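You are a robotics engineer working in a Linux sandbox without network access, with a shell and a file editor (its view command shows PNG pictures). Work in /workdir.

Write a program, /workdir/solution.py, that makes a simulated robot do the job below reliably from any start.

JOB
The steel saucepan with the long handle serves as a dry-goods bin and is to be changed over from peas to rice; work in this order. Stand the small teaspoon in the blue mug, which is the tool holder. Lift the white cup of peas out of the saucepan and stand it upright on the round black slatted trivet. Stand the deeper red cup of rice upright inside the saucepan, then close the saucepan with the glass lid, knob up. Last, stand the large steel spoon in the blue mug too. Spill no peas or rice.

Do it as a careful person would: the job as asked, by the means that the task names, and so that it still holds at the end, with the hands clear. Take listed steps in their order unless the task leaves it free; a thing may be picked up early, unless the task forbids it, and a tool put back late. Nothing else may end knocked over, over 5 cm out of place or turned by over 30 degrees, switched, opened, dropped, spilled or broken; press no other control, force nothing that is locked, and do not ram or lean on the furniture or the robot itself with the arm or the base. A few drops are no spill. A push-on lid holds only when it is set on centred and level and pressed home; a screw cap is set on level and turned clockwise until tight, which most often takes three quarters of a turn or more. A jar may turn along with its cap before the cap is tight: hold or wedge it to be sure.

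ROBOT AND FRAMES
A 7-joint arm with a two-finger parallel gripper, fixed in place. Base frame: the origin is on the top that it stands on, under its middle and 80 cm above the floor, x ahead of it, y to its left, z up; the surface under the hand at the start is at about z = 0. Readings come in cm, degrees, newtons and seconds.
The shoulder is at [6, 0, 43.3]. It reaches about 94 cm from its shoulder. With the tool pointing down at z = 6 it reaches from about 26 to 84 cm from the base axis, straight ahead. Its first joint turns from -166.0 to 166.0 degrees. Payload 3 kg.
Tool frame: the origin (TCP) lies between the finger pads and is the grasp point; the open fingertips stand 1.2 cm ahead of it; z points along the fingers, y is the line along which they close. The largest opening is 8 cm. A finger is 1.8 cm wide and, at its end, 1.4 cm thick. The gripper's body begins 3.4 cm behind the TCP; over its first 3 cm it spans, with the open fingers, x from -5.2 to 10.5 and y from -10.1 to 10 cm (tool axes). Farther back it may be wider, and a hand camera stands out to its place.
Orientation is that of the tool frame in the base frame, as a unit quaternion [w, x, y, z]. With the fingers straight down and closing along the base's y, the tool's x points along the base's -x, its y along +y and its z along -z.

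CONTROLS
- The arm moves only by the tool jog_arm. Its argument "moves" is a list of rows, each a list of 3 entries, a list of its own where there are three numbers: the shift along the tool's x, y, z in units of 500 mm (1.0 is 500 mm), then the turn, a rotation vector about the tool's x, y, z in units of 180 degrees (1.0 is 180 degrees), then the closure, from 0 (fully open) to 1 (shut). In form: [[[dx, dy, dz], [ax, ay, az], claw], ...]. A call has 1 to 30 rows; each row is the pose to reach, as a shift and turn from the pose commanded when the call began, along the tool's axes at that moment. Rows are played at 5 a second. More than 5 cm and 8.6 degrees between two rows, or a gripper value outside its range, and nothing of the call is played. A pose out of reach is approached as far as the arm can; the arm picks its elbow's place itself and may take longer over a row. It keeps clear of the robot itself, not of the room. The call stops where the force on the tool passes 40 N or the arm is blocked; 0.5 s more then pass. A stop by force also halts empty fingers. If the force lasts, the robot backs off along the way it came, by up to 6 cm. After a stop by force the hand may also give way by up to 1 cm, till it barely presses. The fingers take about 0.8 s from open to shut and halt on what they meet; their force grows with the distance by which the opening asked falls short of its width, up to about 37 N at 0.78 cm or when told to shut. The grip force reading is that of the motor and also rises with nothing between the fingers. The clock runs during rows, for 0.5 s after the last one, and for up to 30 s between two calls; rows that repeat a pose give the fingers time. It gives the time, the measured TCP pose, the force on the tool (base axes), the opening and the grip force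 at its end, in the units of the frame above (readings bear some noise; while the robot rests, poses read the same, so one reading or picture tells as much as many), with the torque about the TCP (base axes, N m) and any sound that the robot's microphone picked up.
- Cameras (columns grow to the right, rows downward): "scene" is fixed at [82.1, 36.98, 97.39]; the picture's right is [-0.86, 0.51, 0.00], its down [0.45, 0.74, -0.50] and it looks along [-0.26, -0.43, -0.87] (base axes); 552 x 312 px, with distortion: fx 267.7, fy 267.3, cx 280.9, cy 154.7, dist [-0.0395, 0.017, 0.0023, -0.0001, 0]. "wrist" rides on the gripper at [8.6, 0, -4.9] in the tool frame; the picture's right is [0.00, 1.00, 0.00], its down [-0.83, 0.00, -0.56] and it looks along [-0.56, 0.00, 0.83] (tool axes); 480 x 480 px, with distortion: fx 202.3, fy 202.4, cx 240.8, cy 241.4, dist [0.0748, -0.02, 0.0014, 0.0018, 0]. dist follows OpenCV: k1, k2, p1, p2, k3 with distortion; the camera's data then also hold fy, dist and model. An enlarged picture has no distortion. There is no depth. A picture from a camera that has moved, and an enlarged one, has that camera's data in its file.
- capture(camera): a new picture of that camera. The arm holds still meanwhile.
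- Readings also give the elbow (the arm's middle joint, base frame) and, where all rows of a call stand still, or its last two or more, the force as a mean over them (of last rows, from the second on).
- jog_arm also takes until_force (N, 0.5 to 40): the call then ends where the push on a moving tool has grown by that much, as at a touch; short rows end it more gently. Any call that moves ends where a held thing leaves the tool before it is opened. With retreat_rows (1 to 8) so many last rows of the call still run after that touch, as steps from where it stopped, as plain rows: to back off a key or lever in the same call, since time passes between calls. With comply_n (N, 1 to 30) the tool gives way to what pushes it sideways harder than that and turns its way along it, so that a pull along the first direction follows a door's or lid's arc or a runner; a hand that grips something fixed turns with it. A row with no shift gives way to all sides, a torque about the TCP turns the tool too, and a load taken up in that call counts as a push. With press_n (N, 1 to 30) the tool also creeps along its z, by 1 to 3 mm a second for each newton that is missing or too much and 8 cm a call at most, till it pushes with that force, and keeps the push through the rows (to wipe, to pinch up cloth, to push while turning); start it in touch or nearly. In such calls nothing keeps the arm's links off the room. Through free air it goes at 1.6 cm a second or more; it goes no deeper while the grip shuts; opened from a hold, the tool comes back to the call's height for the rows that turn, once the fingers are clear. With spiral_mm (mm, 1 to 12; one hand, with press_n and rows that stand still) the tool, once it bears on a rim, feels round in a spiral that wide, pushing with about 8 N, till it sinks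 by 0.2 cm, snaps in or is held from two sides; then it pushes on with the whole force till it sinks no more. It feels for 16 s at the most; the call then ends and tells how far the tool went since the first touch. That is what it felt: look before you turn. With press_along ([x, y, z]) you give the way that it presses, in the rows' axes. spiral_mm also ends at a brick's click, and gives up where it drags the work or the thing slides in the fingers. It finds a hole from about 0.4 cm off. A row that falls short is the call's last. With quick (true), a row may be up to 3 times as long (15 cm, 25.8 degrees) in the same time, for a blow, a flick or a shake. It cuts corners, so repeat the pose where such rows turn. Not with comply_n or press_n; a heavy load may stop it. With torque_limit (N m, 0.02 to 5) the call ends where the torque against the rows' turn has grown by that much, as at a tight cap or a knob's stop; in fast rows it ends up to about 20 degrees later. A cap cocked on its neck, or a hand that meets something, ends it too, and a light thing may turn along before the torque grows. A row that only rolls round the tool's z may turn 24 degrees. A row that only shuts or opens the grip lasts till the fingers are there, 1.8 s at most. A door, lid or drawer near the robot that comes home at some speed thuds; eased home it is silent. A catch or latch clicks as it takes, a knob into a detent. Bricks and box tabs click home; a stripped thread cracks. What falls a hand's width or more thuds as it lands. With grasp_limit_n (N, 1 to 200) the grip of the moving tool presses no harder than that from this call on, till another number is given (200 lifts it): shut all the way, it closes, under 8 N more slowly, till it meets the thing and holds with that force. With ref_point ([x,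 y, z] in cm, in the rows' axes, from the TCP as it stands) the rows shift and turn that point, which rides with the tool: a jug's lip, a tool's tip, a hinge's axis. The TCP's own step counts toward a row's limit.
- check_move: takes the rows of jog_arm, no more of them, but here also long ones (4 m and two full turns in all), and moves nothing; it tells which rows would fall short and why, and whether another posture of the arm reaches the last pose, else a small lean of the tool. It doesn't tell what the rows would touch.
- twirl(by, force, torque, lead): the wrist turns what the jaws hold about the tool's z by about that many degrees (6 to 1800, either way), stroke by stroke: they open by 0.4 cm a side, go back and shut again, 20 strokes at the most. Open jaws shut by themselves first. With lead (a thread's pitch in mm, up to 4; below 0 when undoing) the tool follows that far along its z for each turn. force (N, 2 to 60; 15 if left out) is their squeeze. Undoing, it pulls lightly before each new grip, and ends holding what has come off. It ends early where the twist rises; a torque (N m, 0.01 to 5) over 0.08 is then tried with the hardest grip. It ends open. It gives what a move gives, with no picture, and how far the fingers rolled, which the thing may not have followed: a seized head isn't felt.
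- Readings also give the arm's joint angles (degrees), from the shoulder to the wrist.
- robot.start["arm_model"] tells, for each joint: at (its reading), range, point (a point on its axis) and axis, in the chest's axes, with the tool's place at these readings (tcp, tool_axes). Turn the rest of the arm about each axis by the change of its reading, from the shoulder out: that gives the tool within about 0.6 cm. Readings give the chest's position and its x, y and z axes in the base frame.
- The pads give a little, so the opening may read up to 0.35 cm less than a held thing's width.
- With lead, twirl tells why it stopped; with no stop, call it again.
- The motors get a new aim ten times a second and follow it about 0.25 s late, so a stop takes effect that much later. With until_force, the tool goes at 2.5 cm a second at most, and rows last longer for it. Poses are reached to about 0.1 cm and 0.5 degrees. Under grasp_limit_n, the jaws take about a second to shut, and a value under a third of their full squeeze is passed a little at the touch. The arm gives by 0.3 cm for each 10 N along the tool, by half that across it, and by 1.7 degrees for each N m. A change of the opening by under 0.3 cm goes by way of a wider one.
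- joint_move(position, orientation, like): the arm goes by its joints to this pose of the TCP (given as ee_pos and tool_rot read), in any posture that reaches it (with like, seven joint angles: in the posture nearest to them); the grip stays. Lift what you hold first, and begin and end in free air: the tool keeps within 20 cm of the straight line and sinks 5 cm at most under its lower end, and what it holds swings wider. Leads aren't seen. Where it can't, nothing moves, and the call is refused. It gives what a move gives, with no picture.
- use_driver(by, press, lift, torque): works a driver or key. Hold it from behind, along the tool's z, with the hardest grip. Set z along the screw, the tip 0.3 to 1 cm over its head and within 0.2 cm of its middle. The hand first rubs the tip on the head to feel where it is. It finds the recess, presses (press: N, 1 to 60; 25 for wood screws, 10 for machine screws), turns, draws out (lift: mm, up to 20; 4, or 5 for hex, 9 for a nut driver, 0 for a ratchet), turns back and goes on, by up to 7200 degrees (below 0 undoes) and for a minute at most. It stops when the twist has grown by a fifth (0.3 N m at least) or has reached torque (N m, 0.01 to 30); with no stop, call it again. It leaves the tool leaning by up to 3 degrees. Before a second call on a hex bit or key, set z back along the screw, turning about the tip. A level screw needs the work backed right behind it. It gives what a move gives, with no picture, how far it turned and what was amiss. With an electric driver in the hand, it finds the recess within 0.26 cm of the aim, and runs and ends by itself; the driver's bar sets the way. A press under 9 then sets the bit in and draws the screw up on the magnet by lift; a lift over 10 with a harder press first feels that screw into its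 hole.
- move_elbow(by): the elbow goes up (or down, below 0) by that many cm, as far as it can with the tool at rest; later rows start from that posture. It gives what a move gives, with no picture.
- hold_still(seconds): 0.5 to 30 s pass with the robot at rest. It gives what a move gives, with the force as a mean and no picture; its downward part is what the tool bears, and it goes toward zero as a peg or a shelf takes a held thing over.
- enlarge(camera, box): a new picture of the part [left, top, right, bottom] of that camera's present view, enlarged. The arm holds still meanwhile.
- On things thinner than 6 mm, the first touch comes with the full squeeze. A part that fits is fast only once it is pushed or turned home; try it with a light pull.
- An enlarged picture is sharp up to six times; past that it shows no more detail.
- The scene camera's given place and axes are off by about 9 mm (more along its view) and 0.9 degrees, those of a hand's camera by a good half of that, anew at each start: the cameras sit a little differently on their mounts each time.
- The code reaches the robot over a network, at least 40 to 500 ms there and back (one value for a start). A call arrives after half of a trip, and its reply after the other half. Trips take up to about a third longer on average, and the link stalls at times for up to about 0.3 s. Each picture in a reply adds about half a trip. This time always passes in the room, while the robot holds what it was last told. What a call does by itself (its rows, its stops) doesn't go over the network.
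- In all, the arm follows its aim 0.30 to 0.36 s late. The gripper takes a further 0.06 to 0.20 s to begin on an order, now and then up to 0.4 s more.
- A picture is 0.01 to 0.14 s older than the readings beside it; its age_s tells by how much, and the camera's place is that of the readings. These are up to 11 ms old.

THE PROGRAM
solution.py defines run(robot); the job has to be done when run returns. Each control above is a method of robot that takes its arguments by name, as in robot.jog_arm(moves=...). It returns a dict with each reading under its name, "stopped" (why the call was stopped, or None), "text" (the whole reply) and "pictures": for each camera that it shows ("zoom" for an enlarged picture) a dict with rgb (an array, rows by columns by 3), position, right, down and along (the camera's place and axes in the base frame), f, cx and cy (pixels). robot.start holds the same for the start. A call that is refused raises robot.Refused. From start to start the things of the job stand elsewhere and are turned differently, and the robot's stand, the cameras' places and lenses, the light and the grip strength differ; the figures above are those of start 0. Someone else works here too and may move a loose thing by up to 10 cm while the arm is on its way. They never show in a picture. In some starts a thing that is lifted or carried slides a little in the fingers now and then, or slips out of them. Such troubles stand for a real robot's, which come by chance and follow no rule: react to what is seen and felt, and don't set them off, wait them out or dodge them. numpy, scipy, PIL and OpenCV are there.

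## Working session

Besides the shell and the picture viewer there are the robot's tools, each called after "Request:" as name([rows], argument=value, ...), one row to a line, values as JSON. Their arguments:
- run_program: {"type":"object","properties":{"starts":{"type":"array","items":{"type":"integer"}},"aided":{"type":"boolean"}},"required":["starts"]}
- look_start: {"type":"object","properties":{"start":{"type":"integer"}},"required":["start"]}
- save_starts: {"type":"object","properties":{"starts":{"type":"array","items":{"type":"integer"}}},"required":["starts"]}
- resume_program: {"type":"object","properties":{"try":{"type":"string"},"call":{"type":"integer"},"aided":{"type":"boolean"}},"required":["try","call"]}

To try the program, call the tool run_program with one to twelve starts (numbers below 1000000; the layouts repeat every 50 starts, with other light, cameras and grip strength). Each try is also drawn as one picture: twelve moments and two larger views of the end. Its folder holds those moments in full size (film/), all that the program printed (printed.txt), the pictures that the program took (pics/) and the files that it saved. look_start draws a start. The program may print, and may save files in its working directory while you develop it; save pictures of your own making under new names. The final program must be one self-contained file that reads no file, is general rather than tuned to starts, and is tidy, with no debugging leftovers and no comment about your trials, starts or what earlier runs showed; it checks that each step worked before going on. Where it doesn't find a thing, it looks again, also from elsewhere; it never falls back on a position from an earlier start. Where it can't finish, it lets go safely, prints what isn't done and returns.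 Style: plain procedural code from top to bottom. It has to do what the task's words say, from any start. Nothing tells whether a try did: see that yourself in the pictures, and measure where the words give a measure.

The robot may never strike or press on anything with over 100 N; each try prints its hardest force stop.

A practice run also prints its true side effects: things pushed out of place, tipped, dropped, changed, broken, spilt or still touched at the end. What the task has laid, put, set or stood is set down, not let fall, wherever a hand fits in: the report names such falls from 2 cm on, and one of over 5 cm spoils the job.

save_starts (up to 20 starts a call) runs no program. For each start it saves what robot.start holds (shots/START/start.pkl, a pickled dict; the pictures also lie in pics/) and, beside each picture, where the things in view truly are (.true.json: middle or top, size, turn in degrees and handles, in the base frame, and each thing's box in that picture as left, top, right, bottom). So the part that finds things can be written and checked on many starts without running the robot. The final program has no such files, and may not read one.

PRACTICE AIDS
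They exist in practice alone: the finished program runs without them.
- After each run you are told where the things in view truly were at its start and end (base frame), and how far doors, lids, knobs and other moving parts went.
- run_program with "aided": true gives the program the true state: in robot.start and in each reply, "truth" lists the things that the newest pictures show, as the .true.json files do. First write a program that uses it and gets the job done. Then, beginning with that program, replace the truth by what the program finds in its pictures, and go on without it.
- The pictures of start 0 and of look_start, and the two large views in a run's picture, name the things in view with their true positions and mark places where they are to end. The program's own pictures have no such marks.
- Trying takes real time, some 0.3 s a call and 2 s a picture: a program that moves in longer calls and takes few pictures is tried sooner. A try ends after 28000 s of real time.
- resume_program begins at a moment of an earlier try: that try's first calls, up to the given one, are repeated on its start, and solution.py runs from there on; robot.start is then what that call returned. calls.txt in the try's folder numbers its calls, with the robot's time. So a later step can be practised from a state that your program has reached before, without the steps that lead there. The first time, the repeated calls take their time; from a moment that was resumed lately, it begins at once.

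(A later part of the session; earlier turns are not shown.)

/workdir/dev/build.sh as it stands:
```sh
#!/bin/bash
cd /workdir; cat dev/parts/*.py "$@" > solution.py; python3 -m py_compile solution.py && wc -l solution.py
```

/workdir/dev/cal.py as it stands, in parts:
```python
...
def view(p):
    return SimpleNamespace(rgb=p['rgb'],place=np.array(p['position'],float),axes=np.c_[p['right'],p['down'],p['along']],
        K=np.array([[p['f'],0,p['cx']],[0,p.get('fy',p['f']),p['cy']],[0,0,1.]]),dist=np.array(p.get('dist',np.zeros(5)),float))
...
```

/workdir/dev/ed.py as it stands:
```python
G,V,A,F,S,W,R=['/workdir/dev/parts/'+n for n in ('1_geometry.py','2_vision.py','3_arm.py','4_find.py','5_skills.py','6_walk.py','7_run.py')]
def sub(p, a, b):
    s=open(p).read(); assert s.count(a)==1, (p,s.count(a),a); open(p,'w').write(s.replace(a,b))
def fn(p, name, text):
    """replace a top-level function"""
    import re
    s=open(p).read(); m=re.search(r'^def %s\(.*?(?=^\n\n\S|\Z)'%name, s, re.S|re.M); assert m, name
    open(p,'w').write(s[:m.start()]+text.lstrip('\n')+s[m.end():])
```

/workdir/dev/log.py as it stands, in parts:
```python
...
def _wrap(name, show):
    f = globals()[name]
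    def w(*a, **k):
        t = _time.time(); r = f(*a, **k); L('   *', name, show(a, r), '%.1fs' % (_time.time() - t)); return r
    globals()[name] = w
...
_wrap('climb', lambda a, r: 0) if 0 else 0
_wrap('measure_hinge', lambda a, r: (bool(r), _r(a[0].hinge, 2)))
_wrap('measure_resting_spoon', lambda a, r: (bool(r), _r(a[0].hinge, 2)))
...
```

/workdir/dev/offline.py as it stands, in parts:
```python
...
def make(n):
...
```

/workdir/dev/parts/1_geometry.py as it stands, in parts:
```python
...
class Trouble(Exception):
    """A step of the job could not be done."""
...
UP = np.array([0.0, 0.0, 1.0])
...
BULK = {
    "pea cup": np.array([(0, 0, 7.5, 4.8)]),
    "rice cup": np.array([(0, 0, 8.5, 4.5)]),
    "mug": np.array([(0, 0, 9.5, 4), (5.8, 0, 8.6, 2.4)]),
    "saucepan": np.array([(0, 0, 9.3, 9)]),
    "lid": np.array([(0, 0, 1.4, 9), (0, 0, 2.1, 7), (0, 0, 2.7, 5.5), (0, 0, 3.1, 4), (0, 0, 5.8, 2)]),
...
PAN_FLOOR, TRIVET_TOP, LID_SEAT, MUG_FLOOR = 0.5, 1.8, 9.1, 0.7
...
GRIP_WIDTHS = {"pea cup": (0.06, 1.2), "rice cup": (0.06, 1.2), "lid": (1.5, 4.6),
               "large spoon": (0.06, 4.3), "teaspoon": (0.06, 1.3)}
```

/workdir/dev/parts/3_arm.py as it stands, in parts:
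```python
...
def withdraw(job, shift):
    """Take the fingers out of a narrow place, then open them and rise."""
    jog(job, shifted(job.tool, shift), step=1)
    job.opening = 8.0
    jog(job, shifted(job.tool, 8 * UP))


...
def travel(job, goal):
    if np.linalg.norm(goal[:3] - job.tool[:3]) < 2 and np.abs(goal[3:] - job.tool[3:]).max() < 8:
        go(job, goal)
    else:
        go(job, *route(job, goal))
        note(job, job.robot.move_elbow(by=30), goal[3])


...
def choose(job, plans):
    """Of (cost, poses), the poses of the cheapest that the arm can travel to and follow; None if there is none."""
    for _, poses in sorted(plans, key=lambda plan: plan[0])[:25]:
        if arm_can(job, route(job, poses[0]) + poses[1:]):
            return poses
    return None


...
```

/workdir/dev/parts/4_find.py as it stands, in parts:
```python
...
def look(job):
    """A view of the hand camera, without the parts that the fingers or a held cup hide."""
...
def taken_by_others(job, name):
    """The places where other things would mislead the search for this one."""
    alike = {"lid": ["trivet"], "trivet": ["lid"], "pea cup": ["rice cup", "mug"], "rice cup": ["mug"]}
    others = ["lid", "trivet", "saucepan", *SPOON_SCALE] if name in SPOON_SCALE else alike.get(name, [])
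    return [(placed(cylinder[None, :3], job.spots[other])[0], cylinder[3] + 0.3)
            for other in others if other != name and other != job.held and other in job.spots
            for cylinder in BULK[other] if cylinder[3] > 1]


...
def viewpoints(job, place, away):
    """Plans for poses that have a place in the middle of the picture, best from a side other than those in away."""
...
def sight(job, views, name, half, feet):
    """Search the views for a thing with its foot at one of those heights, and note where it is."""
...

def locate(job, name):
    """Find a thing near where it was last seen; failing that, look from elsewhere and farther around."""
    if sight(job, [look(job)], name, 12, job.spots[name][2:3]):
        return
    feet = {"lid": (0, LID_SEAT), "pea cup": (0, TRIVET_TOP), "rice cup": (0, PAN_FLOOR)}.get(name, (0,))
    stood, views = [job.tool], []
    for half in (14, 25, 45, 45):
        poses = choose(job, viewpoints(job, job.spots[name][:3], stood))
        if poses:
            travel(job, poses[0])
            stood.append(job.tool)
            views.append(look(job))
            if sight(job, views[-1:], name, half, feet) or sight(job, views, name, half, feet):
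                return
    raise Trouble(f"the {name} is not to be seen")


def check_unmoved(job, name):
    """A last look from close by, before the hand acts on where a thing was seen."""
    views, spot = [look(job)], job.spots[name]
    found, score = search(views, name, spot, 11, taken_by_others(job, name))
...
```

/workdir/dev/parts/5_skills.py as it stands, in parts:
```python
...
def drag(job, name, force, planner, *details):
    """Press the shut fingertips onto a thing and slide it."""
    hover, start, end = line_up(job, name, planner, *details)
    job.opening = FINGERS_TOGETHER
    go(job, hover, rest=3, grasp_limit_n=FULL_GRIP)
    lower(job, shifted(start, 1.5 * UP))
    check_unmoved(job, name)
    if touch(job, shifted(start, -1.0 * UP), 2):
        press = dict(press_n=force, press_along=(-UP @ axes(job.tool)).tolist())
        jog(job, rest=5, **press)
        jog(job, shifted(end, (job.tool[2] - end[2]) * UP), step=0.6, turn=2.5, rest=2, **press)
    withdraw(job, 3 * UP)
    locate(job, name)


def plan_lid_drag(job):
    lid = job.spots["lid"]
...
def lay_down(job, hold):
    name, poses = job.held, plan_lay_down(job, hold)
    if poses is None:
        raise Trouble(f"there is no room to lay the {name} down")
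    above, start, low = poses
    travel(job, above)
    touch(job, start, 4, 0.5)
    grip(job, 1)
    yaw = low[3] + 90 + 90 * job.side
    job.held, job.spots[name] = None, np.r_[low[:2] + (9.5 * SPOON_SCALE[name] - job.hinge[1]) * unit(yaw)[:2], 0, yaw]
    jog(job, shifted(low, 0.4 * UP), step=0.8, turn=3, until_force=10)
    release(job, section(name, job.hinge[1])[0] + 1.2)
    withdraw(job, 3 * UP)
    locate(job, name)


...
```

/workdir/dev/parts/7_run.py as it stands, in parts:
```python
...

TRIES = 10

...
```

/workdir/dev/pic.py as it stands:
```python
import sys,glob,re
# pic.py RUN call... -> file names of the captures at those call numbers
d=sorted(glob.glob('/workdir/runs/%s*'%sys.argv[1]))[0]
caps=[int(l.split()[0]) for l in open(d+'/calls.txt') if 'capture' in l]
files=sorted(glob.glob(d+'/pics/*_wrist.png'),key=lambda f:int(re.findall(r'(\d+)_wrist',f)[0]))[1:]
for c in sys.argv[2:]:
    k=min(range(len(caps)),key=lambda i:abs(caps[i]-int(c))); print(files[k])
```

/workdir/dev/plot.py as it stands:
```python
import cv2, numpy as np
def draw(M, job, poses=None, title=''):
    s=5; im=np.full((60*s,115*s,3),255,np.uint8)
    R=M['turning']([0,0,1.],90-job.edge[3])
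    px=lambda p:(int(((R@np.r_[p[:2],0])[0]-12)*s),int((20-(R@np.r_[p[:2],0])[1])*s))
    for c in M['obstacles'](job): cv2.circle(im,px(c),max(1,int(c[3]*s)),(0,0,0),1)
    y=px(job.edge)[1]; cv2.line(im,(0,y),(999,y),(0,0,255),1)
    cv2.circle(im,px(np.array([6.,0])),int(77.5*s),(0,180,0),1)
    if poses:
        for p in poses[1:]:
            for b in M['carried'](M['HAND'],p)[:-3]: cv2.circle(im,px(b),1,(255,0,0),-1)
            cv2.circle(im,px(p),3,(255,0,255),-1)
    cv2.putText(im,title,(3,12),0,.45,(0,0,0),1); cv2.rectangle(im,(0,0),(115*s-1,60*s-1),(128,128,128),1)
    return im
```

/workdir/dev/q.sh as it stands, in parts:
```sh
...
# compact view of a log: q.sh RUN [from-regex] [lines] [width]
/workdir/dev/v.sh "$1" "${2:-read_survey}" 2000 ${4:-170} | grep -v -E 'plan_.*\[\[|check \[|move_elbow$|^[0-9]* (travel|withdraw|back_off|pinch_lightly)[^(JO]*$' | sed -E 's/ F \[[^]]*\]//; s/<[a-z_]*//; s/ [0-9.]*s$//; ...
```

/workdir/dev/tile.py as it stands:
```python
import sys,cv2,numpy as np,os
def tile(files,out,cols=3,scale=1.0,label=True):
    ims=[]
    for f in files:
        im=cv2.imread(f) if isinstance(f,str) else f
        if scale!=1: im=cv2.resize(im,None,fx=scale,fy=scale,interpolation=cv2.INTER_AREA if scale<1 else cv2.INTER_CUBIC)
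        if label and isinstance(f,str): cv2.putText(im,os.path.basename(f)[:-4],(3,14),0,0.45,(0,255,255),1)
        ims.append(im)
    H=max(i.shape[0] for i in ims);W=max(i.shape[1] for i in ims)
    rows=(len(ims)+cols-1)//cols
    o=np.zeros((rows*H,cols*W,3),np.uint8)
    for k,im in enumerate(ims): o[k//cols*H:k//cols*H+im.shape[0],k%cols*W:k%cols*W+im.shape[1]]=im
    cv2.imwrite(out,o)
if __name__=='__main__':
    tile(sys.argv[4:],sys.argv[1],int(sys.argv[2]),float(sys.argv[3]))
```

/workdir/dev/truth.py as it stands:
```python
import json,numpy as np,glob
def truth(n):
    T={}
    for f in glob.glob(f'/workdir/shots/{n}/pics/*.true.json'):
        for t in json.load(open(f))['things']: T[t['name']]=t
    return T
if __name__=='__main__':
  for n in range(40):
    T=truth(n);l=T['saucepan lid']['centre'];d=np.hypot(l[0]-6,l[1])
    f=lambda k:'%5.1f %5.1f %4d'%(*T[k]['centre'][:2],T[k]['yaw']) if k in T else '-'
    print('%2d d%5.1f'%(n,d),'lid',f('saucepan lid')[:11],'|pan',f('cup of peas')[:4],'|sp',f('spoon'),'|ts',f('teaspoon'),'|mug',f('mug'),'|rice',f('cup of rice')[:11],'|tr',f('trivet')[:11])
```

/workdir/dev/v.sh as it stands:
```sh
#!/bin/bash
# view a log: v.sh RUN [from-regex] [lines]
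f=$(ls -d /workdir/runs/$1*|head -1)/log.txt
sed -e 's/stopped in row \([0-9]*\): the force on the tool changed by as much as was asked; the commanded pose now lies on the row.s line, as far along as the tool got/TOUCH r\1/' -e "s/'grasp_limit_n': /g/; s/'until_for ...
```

```bash
cd /workdir; dev/v.sh 049_start31 read_survey 3000 220 > /tmp/l.txt; grep -n -E 'left the tool|w 0\.0[0-9]|back_off \[' /tmp/l.txt | cut -c1-60 | head -40 | tr '\n' ';'; echo; n=$(grep -n -E 'left the tool|w 0\.0[0-5]' /tmp/l.txt | head -1 | cut -d: -f1); sed -n "$((n-22)),$((n+22))p" /tmp/l.txt | grep -v -E 'check \[' | sed -E 's/ F \[[^]]*\]//'
```

```text
100:111 back_off [74.45,-2.87,10.07] F [-0.4,-0.1,-0.2] w 0.;127:137 travel<line_up [81.18,6.61,19.32] F [-0.2,-0.8,-0.1];128:138 back_off [81.14,6.57,25.37] F [0.2,-0.8,0.2] w 0.25 ;137:145 back_off [79.94,6.19,17.27] F [-0.1,-0.5,-0.3] w 8.0;234:236 back_off [86.28,2.47,13.07] F [-0.2,0.7,-0.4] w 3.91;431:420 travel<line_up [59.33,0.23,15.68] F [0.9,-0.9,-0.5] ;432:421 back_off [59.23,0.18,21.67] F [0.0,-0.3,-0.3] w 0.1 ;440:428 back_off [59.43,0.12,17.27] F [0.1,0.0,1.0] w 8.0 ;527:513 grip<lay_down {g1} [60.3,6.64,11.41] F [-0.2,0.0,-0.;528:514 back_off [60.21,6.57,17.34] F [1.0,-1.2,0.3] w 0.01 ;537:521 back_off [61.18,-0.46,17.34] F [-0.7,-0.5,-0.3] w 7.;550:532 touch<drag {u2} [51.85,4.68,2.28] F [0.8,0.6,0.3] w ;552:534 drag<take_spoon {p4} [49.87,4.54,2.22] F [1.2,0.6,3.;
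115 travel<line_up [79.99,6.3,11.2] w 7.97 
116 move_elbow
 * search ('large spoon',[74.08,4.04,0.0,20.94],0.69) 1.9s
 * plan_pinch [[79.9,6.3,1.2,20.9,0.0,0.0]] 0.9s
119 travel<line_up [79.89,6.16,11.2] w 7.97 
120 take_spoon<walk_lid {g200} [79.81,6.31,11.24] w 0.12 
121 lower<take_spoon {u5} [79.92,6.13,3.52] w 0.12 
 * search ('large spoon',[74.01,4.04,0.0,20.94],0.51) 1.8s
123 touch<pinch_lightly {u3} [79.9,6.29,2.24] w 0.12 TOUCH r11 spoon([74.0,3.9,1.0],21.0,2)
124 pinch_lightly<take_spoon [79.88,6.28,2.83] w 0.15 spoon([74.0,3.9,0.9],21.0,0)
125 pinch_lightly<take_spoon [79.89,6.29,2.83] w 5.17 
126 touch<pinch_lightly {u2} [79.99,6.22,1.23] w 5.17 TOUCH r14 
127 pinch_lightly<take_spoon [79.98,6.22,1.23] w 3.96 
128 pinch_lightly<take_spoon [79.99,6.22,1.23] w 4.44 
129 pinch_lightly<take_spoon [79.99,6.22,1.23] w 3.96 
130 pinch_lightly<take_spoon [79.99,6.22,1.23] w 4.46 
131 pinch_lightly<take_spoon [79.99,6.22,1.23] w 3.96 f1.9 
132 take_spoon<walk_lid [79.83,6.16,14.36] w 3.96 f1.8 spoon([76.8,5.1,8.8],19.0,58)
133 take_spoon<walk_lid [79.83,6.27,14.36] w 3.89 f23.7 
 * measure_hinge (False,[-62.0,15.7,0.0]) 0.1s
135 take_spoon<walk_lid [79.81,6.33,16.32] w 3.89 f23.7 spoon([76.8,5.3,10.8],19.0,58)
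 * plan_wait_at_lid [[85.8,8.0,7.0,172.3,-45.0,0.0]] 0.2s
137 travel<line_up [81.18,6.61,19.32] w 0.25 stopped in row 9: the held thing left the tool; the commanded pose is now the measured one spoon([84.3,3.2,0.9],-2.0,17)
138 back_off [81.14,6.57,25.37] w 0.25 
139 back_off {g200} [81.14,6.56,25.35] w 8.0 
 * plan_lid_drag None 0.0s
 * plan_pinch [[79.9,6.3,1.2,20.9,0.0,0.0]] 0.1s
 * plan_pinch [[79.9,6.3,1.2,20.9,0.0,0.0]] 0.1s
142 travel<line_up [79.94,6.3,11.2] w 8.0 
143 move_elbow
 * search ('large spoon',[84.33,3.26,0.0,356.0],0.62) 1.6s
 * plan_pinch None 0.0s
145 back_off [79.94,6.19,17.27] w 8.0 
146 back_off {g200} [80.04,6.26,23.17] w 8.0 
 * plan_lid_drag None 0.0s
 * plan_pinch None 0.0s
 * plan_pinch [[79.0,3.6,1.2,-4.0,0.0,0.0]] 0.1s
 * plan_pinch [[79.0,3.6,1.2,-4.0,0.0,0.0]] 0.1s
 * plan_pinch [[79.0,3.6,1.2,-4.0,0.0,0.0]] 0.1s
150 travel<line_up [78.85,3.77,11.16] w 8.0 
151 move_elbow
 * search ('large spoon',[84.4,3.29,0.0,356.36],0.61) 1.3s
 * plan_pinch [[79.1,3.6,1.2,-3.6,0.0,0.0]] 0.7s
154 travel<line_up [79.16,3.55,11.16] w 8.0 
155 take_spoon<take_spoon {g200} [79.16,3.6,11.26] w 0.19 
```

```bash
cd /workdir; sed -n '425,432p' /tmp/l.txt | sed -E 's/ F \[[^]]*\]//'; echo ...; sed -n '462,530p' /tmp/l.txt | grep -v -E 'check \[|plan_into|move_elbow|pinch_lightly<' | sed -E 's/ F \[[^]]*\]//' | cut -c1-170; echo ...;  tail -42 /tmp/l.txt | grep -v -E 'check \[|plan_into|move_elbow|pinch_lightly<' | cut -c1-170
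```

```text
414 pinch_lightly<take_spoon [59.35,0.07,1.22] w 1.14 f1.9 
415 take_spoon<stand_spoon [59.29,0.22,13.69] w 1.14 f1.2 spoon([56.8,1.6,7.8],151.0,58)
416 take_spoon<stand_spoon [59.3,0.22,13.69] w 1.07 f24.2 
 * measure_hinge (False,[64.0,4.2,0.0]) 0.0s
418 take_spoon<stand_spoon [59.34,0.21,15.65] w 0.1 spoon([62.7,-2.2,0.9],149.0,14)
 * plan_into_mug [[83.2,-20.5,32.0,165.1,-38.6,0.0],[83.2,-20.5,16.0,165.1,-38.6,0.0]] 0.3s
420 travel<line_up [59.33,0.23,15.68] w 0.1 stopped in row 1: the held thing left the tool; the commanded pose is now the measured one 
421 back_off [59.23,0.18,21.67] w 0.1 
...
 * search ('large spoon',[56.65,2.08,0.0,149.7],0.5) 1.3s
 * plan_pinch [[61.2,-0.6,1.2,149.7,0.0,0.0]] 0.7s
451 travel<line_up [61.17,-0.59,11.22] w 7.99 
452 take_spoon<stand_spoon {g200} [61.19,-0.6,11.12] w 0.23 
453 lower<take_spoon {u5} [61.15,-0.53,2.63] w 0.23 
 * search ('large spoon',[59.7,6.01,0.0,117.18],0.2) 1.3s
455 touch<pinch_lightly {u3} [61.25,-0.52,1.92] w 0.23 TOUCH r7 spoon([56.9,2.3,0.9],148.0,3)
458 touch<pinch_lightly {u2} [61.3,-0.61,1.22] w 2.38 TOUCH r11 
466 take_spoon<stand_spoon [61.22,-0.65,13.72] w 1.09 spoon([57.3,1.3,0.9],148.0,14)
467 take_spoon<stand_spoon [61.22,-0.64,13.71] w 0.12 
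 * measure_hinge (False,[64.0,4.2,0.0]) 0.0s
469 take_spoon<stand_spoon [61.2,-0.52,15.76] w 0.12 
471 travel<line_up [83.07,-21.17,32.17] w 0.12 
 * search ('mug',[84.93,-20.99,0.0,272.0],0.8) 0.0s
475 travel<line_up [83.1,-21.08,32.05] w 0.12 
 * measure_hinge (False,[64.0,4.2,0.0]) 0.0s
478 stand_spoon [83.09,-21.11,32.03] w 0.12 
479 touch<stand_spoon {u2} [83.05,-21.02,24.09] w 0.12 
480 touch<stand_spoon {u2} [83.04,-21.17,16.46] w 0.12 
481 touch<stand_spoon {u2} [83.15,-21.03,14.61] w 0.12 
482 stand_spoon [83.18,-21.19,32.02] w 0.12 
485 travel<line_up [83.14,-20.54,31.95] w 0.12 
 * search ('mug',[84.93,-20.99,0.0,272.0],0.8) 0.0s
488 travel<line_up [83.29,-20.5,32.1] w 0.12 
 * measure_hinge (False,[64.0,4.2,0.0]) 0.0s
491 stand_spoon [83.19,-20.52,32.09] w 0.12 
492 touch<stand_spoon {u2} [83.27,-20.51,24.09] w 0.12 
493 touch<stand_spoon {u2} [83.03,-20.47,16.17] w 0.12 
494 touch<stand_spoon {u2} [83.29,-20.57,14.5] w 0.12 
495 stand_spoon [83.39,-20.53,31.96] w 0.12 
498 travel<line_up [83.34,-19.95,32.13] w 0.12 
 * search ('mug',[84.93,-20.99,0.0,272.0],0.79) 0.0s
501 travel<line_up [83.32,-20.03,32.04] w 0.12 
 * measure_hinge (False,[64.0,4.2,0.0]) 0.0s
504 stand_spoon [83.45,-19.95,32.02] w 0.12 
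505 touch<stand_spoon {u2} [83.4,-20.01,24.18] w 0.12 
506 touch<stand_spoon {u2} [83.34,-19.86,16.44] w 0.12 
507 touch<stand_spoon {u2} [83.47,-20.11,14.6] w 0.12 
508 stand_spoon [83.47,-19.94,32.03] w 0.12 
 * plan_lay_down [[60.3,6.7,11.5,180.0,14.0,0.0],[60.3,6.7,1.2,180.0,0.0,0.0]] 1.5s
510 travel<lay_down [60.33,6.73,14.56] w 0.12 
512 touch<lay_down {u4} [60.32,6.64,11.41] w 0.12 
513 grip<lay_down {g1} [60.3,6.64,11.41] w 0.01 f19.7 
514 back_off [60.21,6.57,17.34] w 0.01 f20.2 
515 back_off {g200} [60.27,6.51,23.34] w 7.99 
 * plan_pinch [[61.2,-0.6,1.2,149.7,0.0,0.0]] 0.1s
...
580 withdraw<lay_down [63.56,6.78,12.74] F [0.6,-0.2,0.0] w 7.98 
 * search ('large spoon',[58.49,6.81,0.0,180.38],0.7) 1.4s
 * plan_pinch [[63.8,6.8,1.2,180.4,0.0,0.0]] 0.7s
 * plan_pinch [[63.8,6.8,1.2,180.4,0.0,0.0]] 0.1s
584 travel<line_up [63.85,6.86,12.59] F [-0.5,-1.0,-0.5] w 7.98 
585 travel<line_up [63.85,6.82,11.27] F [-0.2,-0.3,1.1] w 7.98 
 * search ('large spoon',[58.37,6.71,0.0,180.38],0.67) 1.4s
 * plan_pinch [[63.7,6.7,1.2,180.4,0.0,0.0]] 0.7s
589 travel<line_up [63.68,6.81,11.19] F [-0.4,0.4,0.7] w 7.98 
590 take_spoon<stand_spoon {g200} [63.66,6.78,11.18] F [0.1,0.0,-0.2] w 0.23 
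591 lower<take_spoon {u5} [63.6,6.7,2.47] F [-0.7,-0.2,0.4] w 0.23 
 * search ('large spoon',[58.79,16.64,0.0,147.75],0.1) 1.4s
593 touch<pinch_lightly {u3} [63.73,6.78,1.93] F [0.3,-0.1,1.8] w 0.23 TOUCH r7 
596 touch<pinch_lightly {u2} [63.73,6.7,1.23] F [0.1,-0.8,0.2] w 2.35 TOUCH r11 
602 take_spoon<stand_spoon [63.69,6.71,13.77] F [-0.1,0.0,-0.4] w 1.16 f2.4 spoon([60.7,6.7,7.8],-180.0,58)
603 take_spoon<stand_spoon [63.7,6.71,13.77] F [0.0,0.0,-0.3] w 1.09 f24.3 
 * measure_hinge (False,[64.0,4.2,0.0]) 0.0s
605 take_spoon<stand_spoon [63.71,6.72,15.8] F [0.0,0.2,-0.9] w 1.09 f24.0 spoon([60.7,6.7,9.9],-180.0,58)
607 travel<line_up [83.2,-20.94,31.95] F [-0.1,-0.4,-1.3] w 1.09 f23.7 spoon([84.6,-21.3,25.4],-13.0,97)
 * search ('mug',[84.93,-20.97,0.0,272.0],0.73) 0.0s
611 travel<line_up [83.1,-21.14,32.03] F [0.6,-0.3,-0.6] w 1.09 f23.8 spoon([84.5,-21.5,25.5],-13.0,97)
 * measure_hinge (False,[64.0,4.2,0.0]) 0.0s
614 stand_spoon [82.97,-21.12,32.11] F [-0.3,0.0,-1.1] w 1.09 f23.4 spoon([84.3,-21.6,25.6],-18.0,97)
615 touch<stand_spoon {u2} [83.07,-21.19,24.17] F [0.9,-0.5,-0.4] w 1.09 f24.3 spoon([84.5,-21.6,17.7],-15.0,97)
616 touch<stand_spoon {u2} [83.08,-21.2,16.64] F [-0.1,0.0,1.3] w 1.09 f23.9 TOUCH r20 teaspoon([87.0,-21.3,7.0],165.0,70) spoon([83.9,-21.4,10.2],-24.0,91)
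 * search ('mug',[84.83,-21.02,0.0,272.0],0.7) 0.0s
618 release<stand_spoon {g200} [83.08,-21.21,16.64] F [-0.2,0.0,0.5] w 3.0 spoon([87.4,-22.8,8.5],164.0,57)
619 withdraw<stand_spoon [80.7,-20.44,19.82] F [-0.4,-0.3,-0.6] w 3.0 
620 withdraw<stand_spoon [80.66,-20.35,27.67] F [-0.3,0.9,-0.2] w 7.95 
 * search ('large spoon',[89.98,-23.97,0.0,162.7],0.33) 1.7s
```

```bash
cd /workdir; dev/v.sh 049_start1 read_survey 3000 220 | grep -B6 -A6 OOR | cut -c1-200; for r in 049_start1 049_start19 049_start31; do dev/v.sh $r read_survey 3000 220 | grep -E 'measure_hinge|grip<(lay|walk)' | sed -E 's/ F \[[^]]*\]//; s/.*\{(g[0-9]*)\}.*\] w/\1/; s/ spoon.*//; s/.*measure_hinge//; s/ [0-9.]*s$//' | tr '\n' ' '; echo; done
```

```text
67 take<move_cup {g200} [56.9,-14.5,17.49] F [-0.1,-0.4,0.5] w 2.16 
68 lower<take {u5} [56.85,-14.53,7.53] F [0.6,-1.2,0.5] w 2.17 TOUCH r8 
 * search ('pea cup',[56.59,-19.28,0.5,0.0],0.45) 0.0s
70 grip<take {g200} [56.85,-14.51,7.56] F [0.8,0.8,0.0] w 0.31 
71 take<move_cup [56.81,-14.49,9.53] F [-0.3,0.0,-1.8] w 0.31 cupofpeas([56.9,-19.0,5.9],180.0,1)
 * plan_set_down [[29.8,4.7,8.7,165.1,0.0,8.0]] 3.0s
73 travel<line_up [30.26,4.29,19.59] F [0.1,-0.4,-1.5] w 0.26 J[-44,-60,92,174,80,58,-198] OOR cupofpeas([29.2,-0.1,16.0],165.0,1)
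74 back_off [30.13,4.51,25.64] F [-0.4,-0.8,-1.9] w 0.27 cupofpeas([29.1,0.2,22.1],165.0,1)
75 check ['plan_set_down'] would fall short: row 3 (row 3: joint 2,4 at its end (1 is at the shoulder); short by 11.0 cm and 0.0 degrees; another posture of the arm reaches the last pose)
 * plan_set_down [[30.9,4.3,8.7,150.1,0.0,8.0]] 0.7s
77 travel<line_up [31.05,4.33,13.6] F [0.0,0.4,-2.0] w 0.28 J[-52,-77,111,168,100,72,-188] cupofpeas([28.9,0.4,10.0],150.0,1)
78 move_elbow
 * search ('trivet',[28.35,0.36,0.0,0.0],0.46) 0.1s
 (False,[64.0,3.2,0.0])  (False,[64.0,3.2,0.0])  (False,[64.0,4.2,0.0])  (False,[64.0,4.2,0.0]) 
 (False,[64.0,3.2,0.0])  (False,[64.0,3.2,0.0])  (True,[-79.5,16.93,1.2]) g1 3.92 f2.7 g200 3.88  g1 3.95 f3.6  g200 3.9  g1 3.88 f3.7  g200 3.86  g1 3.9 f3.6  g200 3.87  g1 3.92 f3.3  g200 3.9  g1 3.94 f2.8  g200 3.89  g1 3.94 f3.2 g200 3.86  g1 3.93 f3.0  g200 3.89  g1 3.94 f3.6  g200 3.89  g1 3.91 f3.2   (False,[64.0,4.2,0.0])  (False,[64.0,4.2,0.0]) 
 (False,[64.0,3.2,0.0])  (False,[64.0,3.2,0.0])  (False,[-62.0,15.7,0.0])  (False,[64.0,4.2,0.0]) g1 1.15 f2.5   (False,[-62.0,15.7,0.0]) g1 3.94 f2.3 g200 3.87 f24.0  g1 3.93 f2.5  g200 3.85 f24.1  g1 3.93 f3.2  g200 3.91 f23.5  g1 3.94 f2.4  g200 3.86 f23.8  g1 3.93 f3.2  g200 3.86 f24.1  g1 3.9 f3.0  g200 3.88 f23.4  g1 3.95 f2.4  g200 3.9 f23.7  g1 3.92 f3.2  g200 3.86 f23.8  g1 3.92 f3.0  g200 3.87 f23.9  g1 3.94 f3.3  g200 3.84 f23.7  g1 3.91 f3.4  g200 3.89 f23.6  g1 3.96 f3.2  g200 3.87 f23.6  g1 3.92 f3.7 g200 3.88 f23.8  g1 3.93 f2.6  g200 3.87 f23.7  g1 3.92 f3.3   (False,[64.0,4.2,0.0])  (False,[64.0,4.2,0.0])  (False,[64.0,4.2,0.0])  (False,[64.0,4.2,0.0])  (False,[64.0,4.2,0.0]) g1 0.01 f19.7   (True,[58.38,3.81,0.65])  (False,[58.38,3.81,0.65]) g1 1.17 f2.3   (False,[64.0,4.2,0.0])  (False,[64.0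,4.2,0.0]) 
```

```bash
cd /workdir; cat dev/util.py | head -30; for r in 049_start1 049_start19 049_start31; do c=$(dev/v.sh $r read_survey 3000 200 | grep -B1 measure_hinge | grep 'travel<line_up.*w [01]\.[0-9]*' | grep -v 'w 0.1' | grep -o '^[0-9]*' | head -2); python3 dev/pic.py $r $(for k in $c; do echo $((k+1)); done); done > /tmp/f.txt; cat /tmp/f.txt; python3 - <<'E'
import cv2,sys
sys.path.insert(0,'/workdir/dev')
from tile import tile
fs=open('/tmp/f.txt').read().split()
tile([cv2.resize(cv2.imread(f)[210:380,180:300],None,fx=2.6,fy=2.6,interpolation=cv2.INTER_CUBIC) for f in fs],'/workdir/dev/a.png',6)
E
```

```text
import json,cv2,numpy as np,sys
sys.path.insert(0,'/workdir/dev')
from lib import proj
from tile import tile
def loadpic(f):
    j=json.load(open(f.replace('.png','.json')))
    p={k:(np.array(v,float) if isinstance(v,list) else v) for k,v in j.items()}
    p['rgb']=cv2.imread(f)[:,:,::-1].copy();return p
def plane(p,o,ex,ey,xr,yr,res):
    xs=np.arange(xr[0],xr[1],res);ys=np.arange(yr[1],yr[0],-res)
    X,Y=np.meshgrid(xs,ys);P=np.array(o)+X[...,None]*np.array(ex)+Y[...,None]*np.array(ey)
    uv=proj(p,P.reshape(-1,3)).reshape(*X.shape,2).astype(np.float32)
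    im=cv2.remap(p['rgb'][:,:,::-1],uv[...,0],uv[...,1],cv2.INTER_CUBIC)
    im=(255*(im/255.)**0.6).astype(np.uint8)
    for x in range(int(np.ceil(xr[0])),int(xr[1])+1):
        c=int((x-xr[0])/res);im[::6,c:c+1]=(0,255,0);cv2.putText(im,str(x),(c+2,12),0,0.4,(0,255,255),1)
    for y in range(int(np.ceil(yr[0])),int(yr[1])+1):
        r=int((yr[1]-y)/res);im[r:r+1,::6]=(0,255,0);cv2.putText(im,str(y),(2,r-2),0,0.4,(0,255,255),1)
    return im
/workdir/runs/049_start1/pics/066_wrist.png
/workdir/runs/049_start1/pics/206_wrist.png
/workdir/runs/049_start19/pics/078_wrist.png
/workdir/runs/049_start19/pics/361_wrist.png
/workdir/runs/049_start31/pics/053_wrist.png
/workdir/runs/049_start31/pics/618_wrist.png
```

View /workdir/dev/a.png

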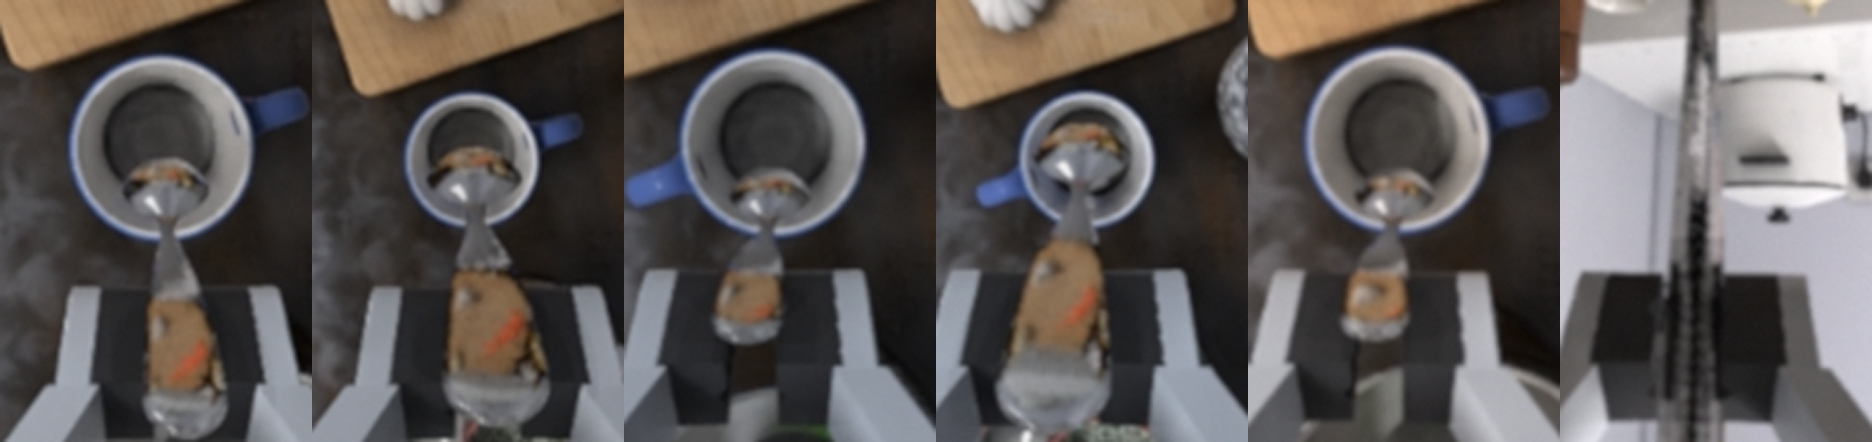

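```bash
cd /workdir
cat > /tmp/e.py <<'E'
import sys; sys.path.insert(0,'dev')
from ed import *
sub(G, '"large spoon": (0.06, 4.3), "teaspoon": (0.06, 1.3)', '"large spoon": (0.45, 4.3), "teaspoon": (0.45, 1.3)')
sub(F, '''            for other in others if other != name and other != job.held and other in job.spots
            for cylinder in BULK[other] if cylinder[3] > 1]''', '''            for other in others if other not in (name, job.held) and other in job.spots for cylinder in BULK[other]]''')
sub(S, '''    withdraw(job, 3 * UP)
    locate(job, name)


def plan_lid_drag''', '''        job.spots[name] = job.spots[name] + np.r_[(end - start)[:2] / 2, 0, 0]
    withdraw(job, 3 * UP)
    locate(job, name)


def plan_lid_drag''')
fn(F, 'locate', '''
def locate(job, name):
    """Find a thing near where it was last seen; failing that, look from elsewhere and farther around."""
    if not sight(job, [look(job)], name, 12, job.spots[name][2:3]):
        look_around_for(job, name)


def look_around_for(job, name):
    feet = {"lid": (0, LID_SEAT), "pea cup": (0, TRIVET_TOP), "rice cup": (0, PAN_FLOOR)}.get(name, (0,))
    stood, views = [job.tool], []
    for half in (20, 30, 45, 45):
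        poses = choose(job, viewpoints(job, job.spots[name][:3], stood))
        if poses:
            travel(job, poses[0])
            stood.append(job.tool)
            views.append(look(job))
            if sight(job, views[-1:], name, half, feet) or sight(job, views, name, half, feet):
                return
    raise Trouble(f"the {name} is not to be seen")
''')
sub(F, '''        if poses is None:
            break
''', '''        if poses is None:
            look_around_for(job, name)
            break
''')
sub(R, 'TRIES = 10', 'TRIES = 14')
sub('/workdir/dev/log.py', "_wrap('measure_hinge'", '''_mh = measure_hinge
def measure_hinge(job, view):
    import pickle
    pickle.dump(dict(given=view.given, tool=job.tool, mount=job.mount, hinge=job.hinge, held=job.held, side=job.side, truth=dict(_T), width=job.reply['grip_width']), open('hinge%03d.pkl' % _N[0], 'wb'))
    return _mh(job, view)
_wrap('measure_hinge\'''')
E
python3 /tmp/e.py; dev/build.sh dev/log.py
```

```text
1258 solution.py
```

Request:
run_program(starts=[0,4,6,12,20,23], aided=true)

```text
start 0: the program ran to its end; ended at 396 s after 190 calls; force stops 0; side effects: none; picture: runs/050_start0/film.png
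truly, at the start (base frame, cm): teaspoon middle [70.4, -6.0, 0.7], turned -3.0 degrees; mug middle [83.8, -22.1, 4.8], turned -116.0 degrees; cup of peas middle [67.0, -19.0, 4.3], turned 180.0 degrees; trivet middle [28.8, 2.9, 0.9], turned -37.0 degrees; cup of rice middle [49.4, -23.4, 4.3], turned -65.0 degrees; saucepan middle [67.0, -27.3, 4.9], turned -90.0 degrees; saucepan lid middle [91.0, 5.1, 2.9], turned 97.0 degrees; spoon middle [65.5, 7.0, 0.9], turned 106.0 degrees; quail egg middle [29.7, -42.7, 18.5], turned -31.0 degrees; quail egg middle [26.8, -45.9, 20.0], turned 25.0 degrees; quail egg middle [27.2, -40.8, 18.1], turned -32.0 degrees; quail egg middle [29.0, -46.0, 18.0], turned -51.0 degrees; quail egg middle [27.1, -43.7, 17.5], turned -151.0 degrees; aluminium pot middle [25.0, -41.5, 18.4], turned -180.0 degrees; quail egg middle [24.6, -44.5, 19.0], turned -111.0 degrees; quail egg middle [24.4, -41.9, 17.7], turned 29.0 degrees
truly, at the end (base frame, cm): teaspoon middle [81.7, -19.7, 7.6], turned -15.0 degrees; mug middle [83.8, -22.1, 4.8], turned -116.0 degrees; cup of peas middle [28.9, 2.8, 5.6], turned 165.0 degrees; trivet middle [28.8, 2.9, 0.9], turned -37.0 degrees; cup of rice middle [66.9, -19.2, 4.8], turned -52.0 degrees; saucepan middle [67.0, -27.3, 4.9], turned -90.0 degrees; saucepan lid middle [66.9, -18.9, 12.0], turned 96.0 degrees; spoon middle [82.4, -19.9, 9.8], turned -14.0 degrees; garlic bulb middle [98.0, -21.0, 4.4], turned -160.0 degrees; mortar middle [85.0, -38.0, 4.3], turned 180.0 degrees; carrot middle [108.0, -31.0, 3.4], turned -172.0 degrees; wooden board middle [108.0, -25.0, 0.9], turned -178.0 degrees; peeled quail egg middle [98.8, -43.3, 1.7], turned 0.0 degrees; steel bowl middle [75.0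, -52.0, 4.3], turned 180.0 degrees; peeled quail egg middle [98.8, -46.7, 1.7], turned -17.0 degrees; peeled quail egg middle [103.2, -43.3, 1.7], turned -162.0 degrees
truly, parts that move: left burner knob turns from 0 (shut) to 160 (open) degrees: 0 at the start, 0 to 0 on the way, 0 at the end; right pot cupboard door turns from 0 (shut) to 108 (open) degrees: 0 at the start, 0 to 0 on the way, 0 at the end; top counter unit drawer slides from 0 (shut) to 475 (open) mm: 0 at the start, 0 to 0 on the way, 0 at the end; second counter unit drawer slides from 0 (shut) to 475 (open) mm: 0 at the start, 0 to 0 on the way, 0 at the end; left pot cupboard door turns from 0 (shut) to 108 (open) degrees: 0 at the start, 0 to 0 on the way, 0 at the end

start 4: the program ran to its end; ended at 1032 s after 467 calls; force stops 0; side effects: none; picture: runs/050_start4/film.png
truly, at the start (base frame, cm): teaspoon middle [70.7, 9.7, 0.7], turned -37.0 degrees; mug middle [85.0, -22.8, 4.8], turned -90.0 degrees; cup of peas middle [67.0, -19.0, 4.3], turned 180.0 degrees; trivet middle [33.6, 0.1, 0.9], turned -74.0 degrees; cup of rice middle [51.0, -13.0, 4.3], turned 180.0 degrees; saucepan middle [67.0, -27.4, 4.9], turned -90.0 degrees; saucepan lid middle [106.3, 2.9, 2.9], turned -1.0 degrees; spoon middle [57.8, 5.1, 0.9], turned 73.0 degrees; quail egg middle [29.7, -42.7, 18.5], turned -31.0 degrees; quail egg middle [27.2, -40.8, 18.1], turned -32.0 degrees; aluminium pot middle [25.0, -41.5, 18.4], turned 180.0 degrees; quail egg middle [26.8, -45.9, 20.0], turned 25.0 degrees; quail egg middle [27.0, -43.7, 17.5], turned -151.0 degrees; quail egg middle [28.9, -46.0, 18.0], turned -51.0 degrees; quail egg middle [24.4, -41.9, 17.7], turned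 29.0 degrees; quail egg middle [24.6, -44.6, 19.0], turned -111.0 degrees
truly, at the end (base frame, cm): teaspoon middle [83.8, -18.8, 7.3], turned -67.0 degrees; mug middle [85.0, -22.8, 4.8], turned -90.0 degrees; trivet middle [33.6, 0.1, 0.9], turned -74.0 degrees; cup of rice middle [66.8, -19.0, 4.8], turned -180.0 degrees; saucepan middle [67.0, -27.3, 4.9], turned -90.0 degrees; saucepan lid middle [66.9, -19.3, 12.0], turned 65.0 degrees; spoon middle [87.9, -23.4, 9.4], turned 155.0 degrees; mortar middle [85.0, -38.0, 4.3], turned 180.0 degrees; garlic bulb middle [98.0, -21.0, 4.4], turned -160.0 degrees; carrot middle [108.0, -31.0, 3.4], turned -172.0 degrees; wooden board middle [108.0, -25.0, 0.9], turned -178.0 degrees; peeled quail egg middle [98.8, -43.3, 1.7], turned 0.0 degrees; steel bowl middle [75.0, -52.0, 4.3], turned 180.0 degrees; peeled quail egg middle [98.8, -46.8, 1.7], turned -17.0 degrees; peeled quail egg middle [103.2, -43.3, 1.7], turned -162.0 degrees; yellow dish middle [101.0, -45.0, 1.5], turned 180.0 degrees
truly, parts that move: left burner knob turns from 0 (shut) to 160 (open) degrees: 0 at the start, 0 to 0 on the way, 0 at the end; right pot cupboard door turns from 0 (shut) to 108 (open) degrees: 0 at the start, 0 to 0 on the way, 0 at the end
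Trouble: the fingers get no hold on the teaspoon.
Trouble: the teaspoon slipped out of the fingers.
Trouble: the hand finds no way to the teaspoon.
Trouble: the lid is beyond the reach of the spoon.
Trouble: the lid slipped out of the fingers.
Trouble: the large spoon slipped out of the fingers.
Trouble: the hand finds no way to the large spoon.

start 6: the program ran to its end; ended at 381 s after 207 calls; force stops 0; side effects: none; picture: runs/050_start6/film.png
truly, at the start (base frame, cm): teaspoon middle [60.9, 8.6, 0.7], turned 43.0 degrees; mug middle [75.7, -19.5, 4.8], turned -87.0 degrees; cup of peas middle [57.0, -19.0, 4.3], turned 180.0 degrees; trivet middle [26.7, 0.7, 0.9], turned -83.0 degrees; cup of rice middle [41.6, -18.1, 4.3], turned 84.0 degrees; saucepan middle [57.0, -27.3, 4.9], turned -90.0 degrees; saucepan lid middle [98.1, 0.8, 2.9], turned 109.0 degrees; spoon middle [66.1, -5.4, 0.9], turned -5.0 degrees; quail egg middle [19.0, -46.0, 18.0], turned -51.0 degrees; aluminium pot middle [15.0, -41.5, 18.4], turned -180.0 degrees; skimmer middle [6.3, -38.5, 24.2], turned 149.0 degrees; pan support middle [13.7, -41.5, 11.0], turned 180.0 degrees; left burner knob middle [15.0, -18.9, 5.1], turned to 0.0 degrees (shut 0.0, open 160.0); pestle middle [45.0, -55.0, 1.9], turned -180.0 degrees
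truly, at the end (base frame, cm): teaspoon middle [72.7, -16.9, 7.6], turned -15.0 degrees; mug middle [75.7, -19.5, 4.8], turned -87.0 degrees; cup of peas middle [26.6, 0.5, 5.6], turned 135.0 degrees; trivet middle [26.7, 0.7, 0.9], turned -83.0 degrees; cup of rice middle [57.0, -18.9, 4.8], turned 98.0 degrees; saucepan middle [57.0, -27.3, 4.9], turned -90.0 degrees; saucepan lid middle [56.8, -19.1, 12.0], turned 110.0 degrees; spoon middle [78.9, -18.4, 8.9], turned 167.0 degrees; garlic bulb middle [88.0, -21.0, 4.4], turned -160.0 degrees; mortar middle [75.0, -38.0, 4.3], turned 180.0 degrees; carrot middle [98.0, -31.0, 3.4], turned -172.0 degrees; wooden board middle [98.0, -25.0, 0.9], turned -178.0 degrees; peeled quail egg middle [88.8, -43.3, 1.7], turned 0.0 degrees; onion middle [108.0, -20.0, 5.7], turned -180.0 degrees; peeled quail egg middle [93.2, -43.3, 1.7], turned -162.0 degrees; peeled quail egg middle [88.8, -46.7, 1.7], turned -17.0 degrees
truly, parts that move: left burner knob turns from 0 (shut) to 160 (open) degrees: 0 at the start, 0 to 0 on the way, 0 at the end; right pot cupboard door turns from 0 (shut) to 108 (open) degrees: 0 at the start, 0 to 0 on the way, 0 at the end; left pot cupboard door turns from 0 (shut) to 108 (open) degrees: 0 at the start, 0 to 0 on the way, 0 at the end

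start 12: the program ran to its end; ended at 314 s after 196 calls; force stops 2, the hardest at 48 N; side effects: none; picture: runs/050_start12/film.png
truly, at the start (base frame, cm): teaspoon middle [53.7, 58.0, 0.7], turned -135.0 degrees; mug middle [76.2, 44.0, 4.8], turned -45.0 degrees; cup of peas middle [60.8, 34.0, 4.3], turned -135.0 degrees; trivet middle [15.7, 22.9, 0.9], turned -101.0 degrees; cup of rice middle [50.1, 19.8, 4.3], turned -26.0 degrees; saucepan middle [66.7, 28.1, 4.9], turned -45.0 degrees; saucepan lid middle [74.2, 80.5, 2.9], turned 43.0 degrees; spoon middle [57.5, 50.4, 0.9], turned 43.0 degrees; quail egg middle [51.2, -9.1, 18.5], turned 14.0 degrees; quail egg middle [48.1, -9.6, 18.1], turned 13.0 degrees; aluminium pot middle [47.0, -11.7, 18.4], turned -135.0 degrees; quail egg middle [51.4, -13.4, 20.0], turned 70.0 degrees; quail egg middle [50.0, -11.8, 17.5], turned -105.0 degrees; quail egg middle [53.0, -12.0, 18.0], turned -6.0 degrees; quail egg middle [46.9, -12.4, 17.7], turned 74.0 degrees; quail egg middle [48.9, -14.1, 19.0], turned -66.0 degrees
truly, at the end (base frame, cm): teaspoon middle [72.5, 43.6, 7.5], turned 33.0 degrees; mug middle [76.2, 44.0, 4.8], turned -45.0 degrees; cup of peas middle [59.4, 33.3, 4.3], turned -140.0 degrees; trivet middle [15.7, 22.9, 0.9], turned -101.0 degrees; cup of rice middle [50.1, 19.8, 4.3], turned -26.0 degrees; saucepan middle [66.5, 28.4, 4.9], turned -45.0 degrees; saucepan lid middle [74.2, 80.5, 2.9], turned 43.0 degrees; spoon middle [57.5, 50.4, 0.9], turned 43.0 degrees; mortar middle [87.0, 33.3, 4.3], turned -135.0 degrees; garlic bulb middle [84.1, 54.5, 4.4], turned -115.0 degrees; steel bowl middle [89.8, 16.3, 4.3], turned -135.0 degrees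; left burner knob middle [31.1, 4.3, 5.1], turned to 0.0 degrees (shut 0.0, open 160.0); carrot middle [98.3, 54.5, 3.4], turned -127.0 degrees
truly, parts that move: left burner knob turns from 0 (shut) to 160 (open) degrees: 0 at the start, 0 to 0 on the way, 0 at the end; right pot cupboard door turns from 0 (shut) to 108 (open) degrees: 0 at the start, 0 to 0 on the way, 0 at the end; left pot cupboard door turns from 0 (shut) to 108 (open) degrees: 0 at the start, 0 to 0 on the way, 0 at the end; top counter unit drawer slides from 0 (shut) to 475 (open) mm: 0 at the start, 0 to 0 on the way, 0 at the end
Trouble: something is in the hand's way.
Trouble: something is in the hand's way.
Trouble: something is in the hand's way.
Trouble: something is in the hand's way.
Trouble: something is in the hand's way.
Trouble: something is in the hand's way.
Trouble: something is in the hand's way.
Trouble: something is in the hand's way.
Trouble: something is in the hand's way.
Trouble: something is in the hand's way.
Trouble: something is in the hand's way.
Trouble: something is in the hand's way.
Trouble: something is in the hand's way.
Trouble: something is in the hand's way.
Not done: pea cup onto the trivet, rice cup into the saucepan, lid onto the saucepan, large spoon into the mug.

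start 20: the program ran to its end; ended at 313 s after 169 calls; force stops 0; side effects: none; picture: runs/050_start20/film.png
truly, at the start (base frame, cm): teaspoon middle [73.5, -0.8, 0.7], turned 86.0 degrees; mug middle [75.0, -22.8, 4.8], turned -90.0 degrees; cup of peas middle [57.0, -19.0, 4.3], turned 180.0 degrees; trivet middle [31.6, 5.9, 0.9], turned -9.0 degrees; cup of rice middle [41.2, -26.8, 4.3], turned -11.0 degrees; saucepan middle [57.0, -27.3, 4.9], turned -90.0 degrees; saucepan lid middle [90.4, -0.7, 2.9], turned -13.0 degrees; spoon middle [55.0, 4.9, 0.9], turned 42.0 degrees
truly, at the end (base frame, cm): teaspoon middle [73.0, -20.5, 7.7], turned -18.0 degrees; mug middle [75.0, -22.8, 4.8], turned -90.0 degrees; cup of peas middle [31.7, 5.9, 5.6], turned 179.0 degrees; trivet middle [31.6, 5.9, 0.9], turned -9.0 degrees; cup of rice middle [56.8, -19.1, 4.8], turned 3.0 degrees; saucepan middle [57.0, -27.3, 4.9], turned -90.0 degrees; saucepan lid middle [57.0, -19.1, 12.0], turned -13.0 degrees; spoon middle [78.3, -22.1, 8.9], turned 164.0 degrees; garlic bulb middle [88.0, -21.0, 4.4], turned -160.0 degrees; mortar middle [75.0, -38.0, 4.3], turned 180.0 degrees; carrot middle [98.0, -31.0, 3.4], turned -172.0 degrees; wooden board middle [98.0, -25.0, 0.9], turned -178.0 degrees; peeled quail egg middle [88.8, -43.3, 1.7], turned 0.0 degrees; steel bowl middle [65.0, -52.0, 4.3], turned 180.0 degrees; peeled quail egg middle [88.8, -46.7, 1.7], turned -17.0 degrees; peeled quail egg middle [93.2, -43.3, 1.7], turned -162.0 degrees
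truly, parts that move: left pot cupboard door turns from 0 (shut) to 108 (open) degrees: 0 at the start, 0 to 0 on the way, 0 at the end; left burner knob turns from 0 (shut) to 160 (open) degrees: 0 at the start, 0 to 0 on the way, 0 at the end; right pot cupboard door turns from 0 (shut) to 108 (open) degrees: 0 at the start, 0 to 0 on the way, 0 at the end

start 23: the program ran to its end; ended at 554 s after 276 calls; force stops 0; side effects: none; picture: runs/050_start23/film.png
truly, at the start (base frame, cm): teaspoon middle [77.5, 3.3, 0.7], turned 91.0 degrees; mug middle [73.6, -20.0, 4.8], turned 80.0 degrees; cup of peas middle [57.0, -19.0, 4.3], turned 180.0 degrees; trivet middle [29.4, 5.7, 0.9], turned 17.0 degrees; cup of rice middle [41.0, -13.0, 4.3], turned 180.0 degrees; saucepan middle [57.0, -27.3, 4.9], turned -90.0 degrees; saucepan lid middle [93.5, 1.6, 2.9], turned -81.0 degrees; spoon middle [53.0, 4.1, 0.9], turned 48.0 degrees; aluminium pot middle [15.0, -41.5, 18.4], turned 180.0 degrees; skimmer middle [6.3, -38.5, 24.2], turned 149.0 degrees; pan support middle [13.7, -41.5, 11.0], turned 180.0 degrees; left burner knob middle [15.0, -18.9, 5.1], turned to 0.0 degrees (shut 0.0, open 160.0); pestle middle [45.0, -55.0, 1.9], turned 180.0 degrees
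truly, at the end (base frame, cm): teaspoon middle [70.5, -20.8, 7.7], turned -16.0 degrees; mug middle [73.6, -20.0, 4.8], turned 80.0 degrees; cup of peas middle [29.5, 5.6, 5.6], turned 165.0 degrees; trivet middle [29.4, 5.7, 0.9], turned 17.0 degrees; cup of rice middle [57.0, -19.1, 4.8], turned -180.0 degrees; saucepan middle [57.0, -27.3, 4.9], turned -90.0 degrees; saucepan lid middle [56.7, -19.2, 12.0], turned -39.0 degrees; spoon middle [76.2, -22.8, 8.6], turned 160.0 degrees; mortar middle [75.0, -38.0, 4.3], turned 180.0 degrees; garlic bulb middle [88.0, -21.0, 4.4], turned -160.0 degrees; carrot middle [98.0, -31.0, 3.4], turned -172.0 degrees; wooden board middle [98.0, -25.0, 0.9], turned -178.0 degrees; peeled quail egg middle [88.8, -43.3, 1.7], turned 0.0 degrees; steel bowl middle [65.0, -52.0, 4.3], turned 180.0 degrees; peeled quail egg middle [88.8, -46.8, 1.7], turned -17.0 degrees; peeled quail egg middle [93.2, -43.3, 1.7], turned -162.0 degrees
truly, parts that move: left burner knob turns from 0 (shut) to 160 (open) degrees: 0 at the start, 0 to 0 on the way, 0 at the end
Trouble: the hand finds no way to the lid.
```

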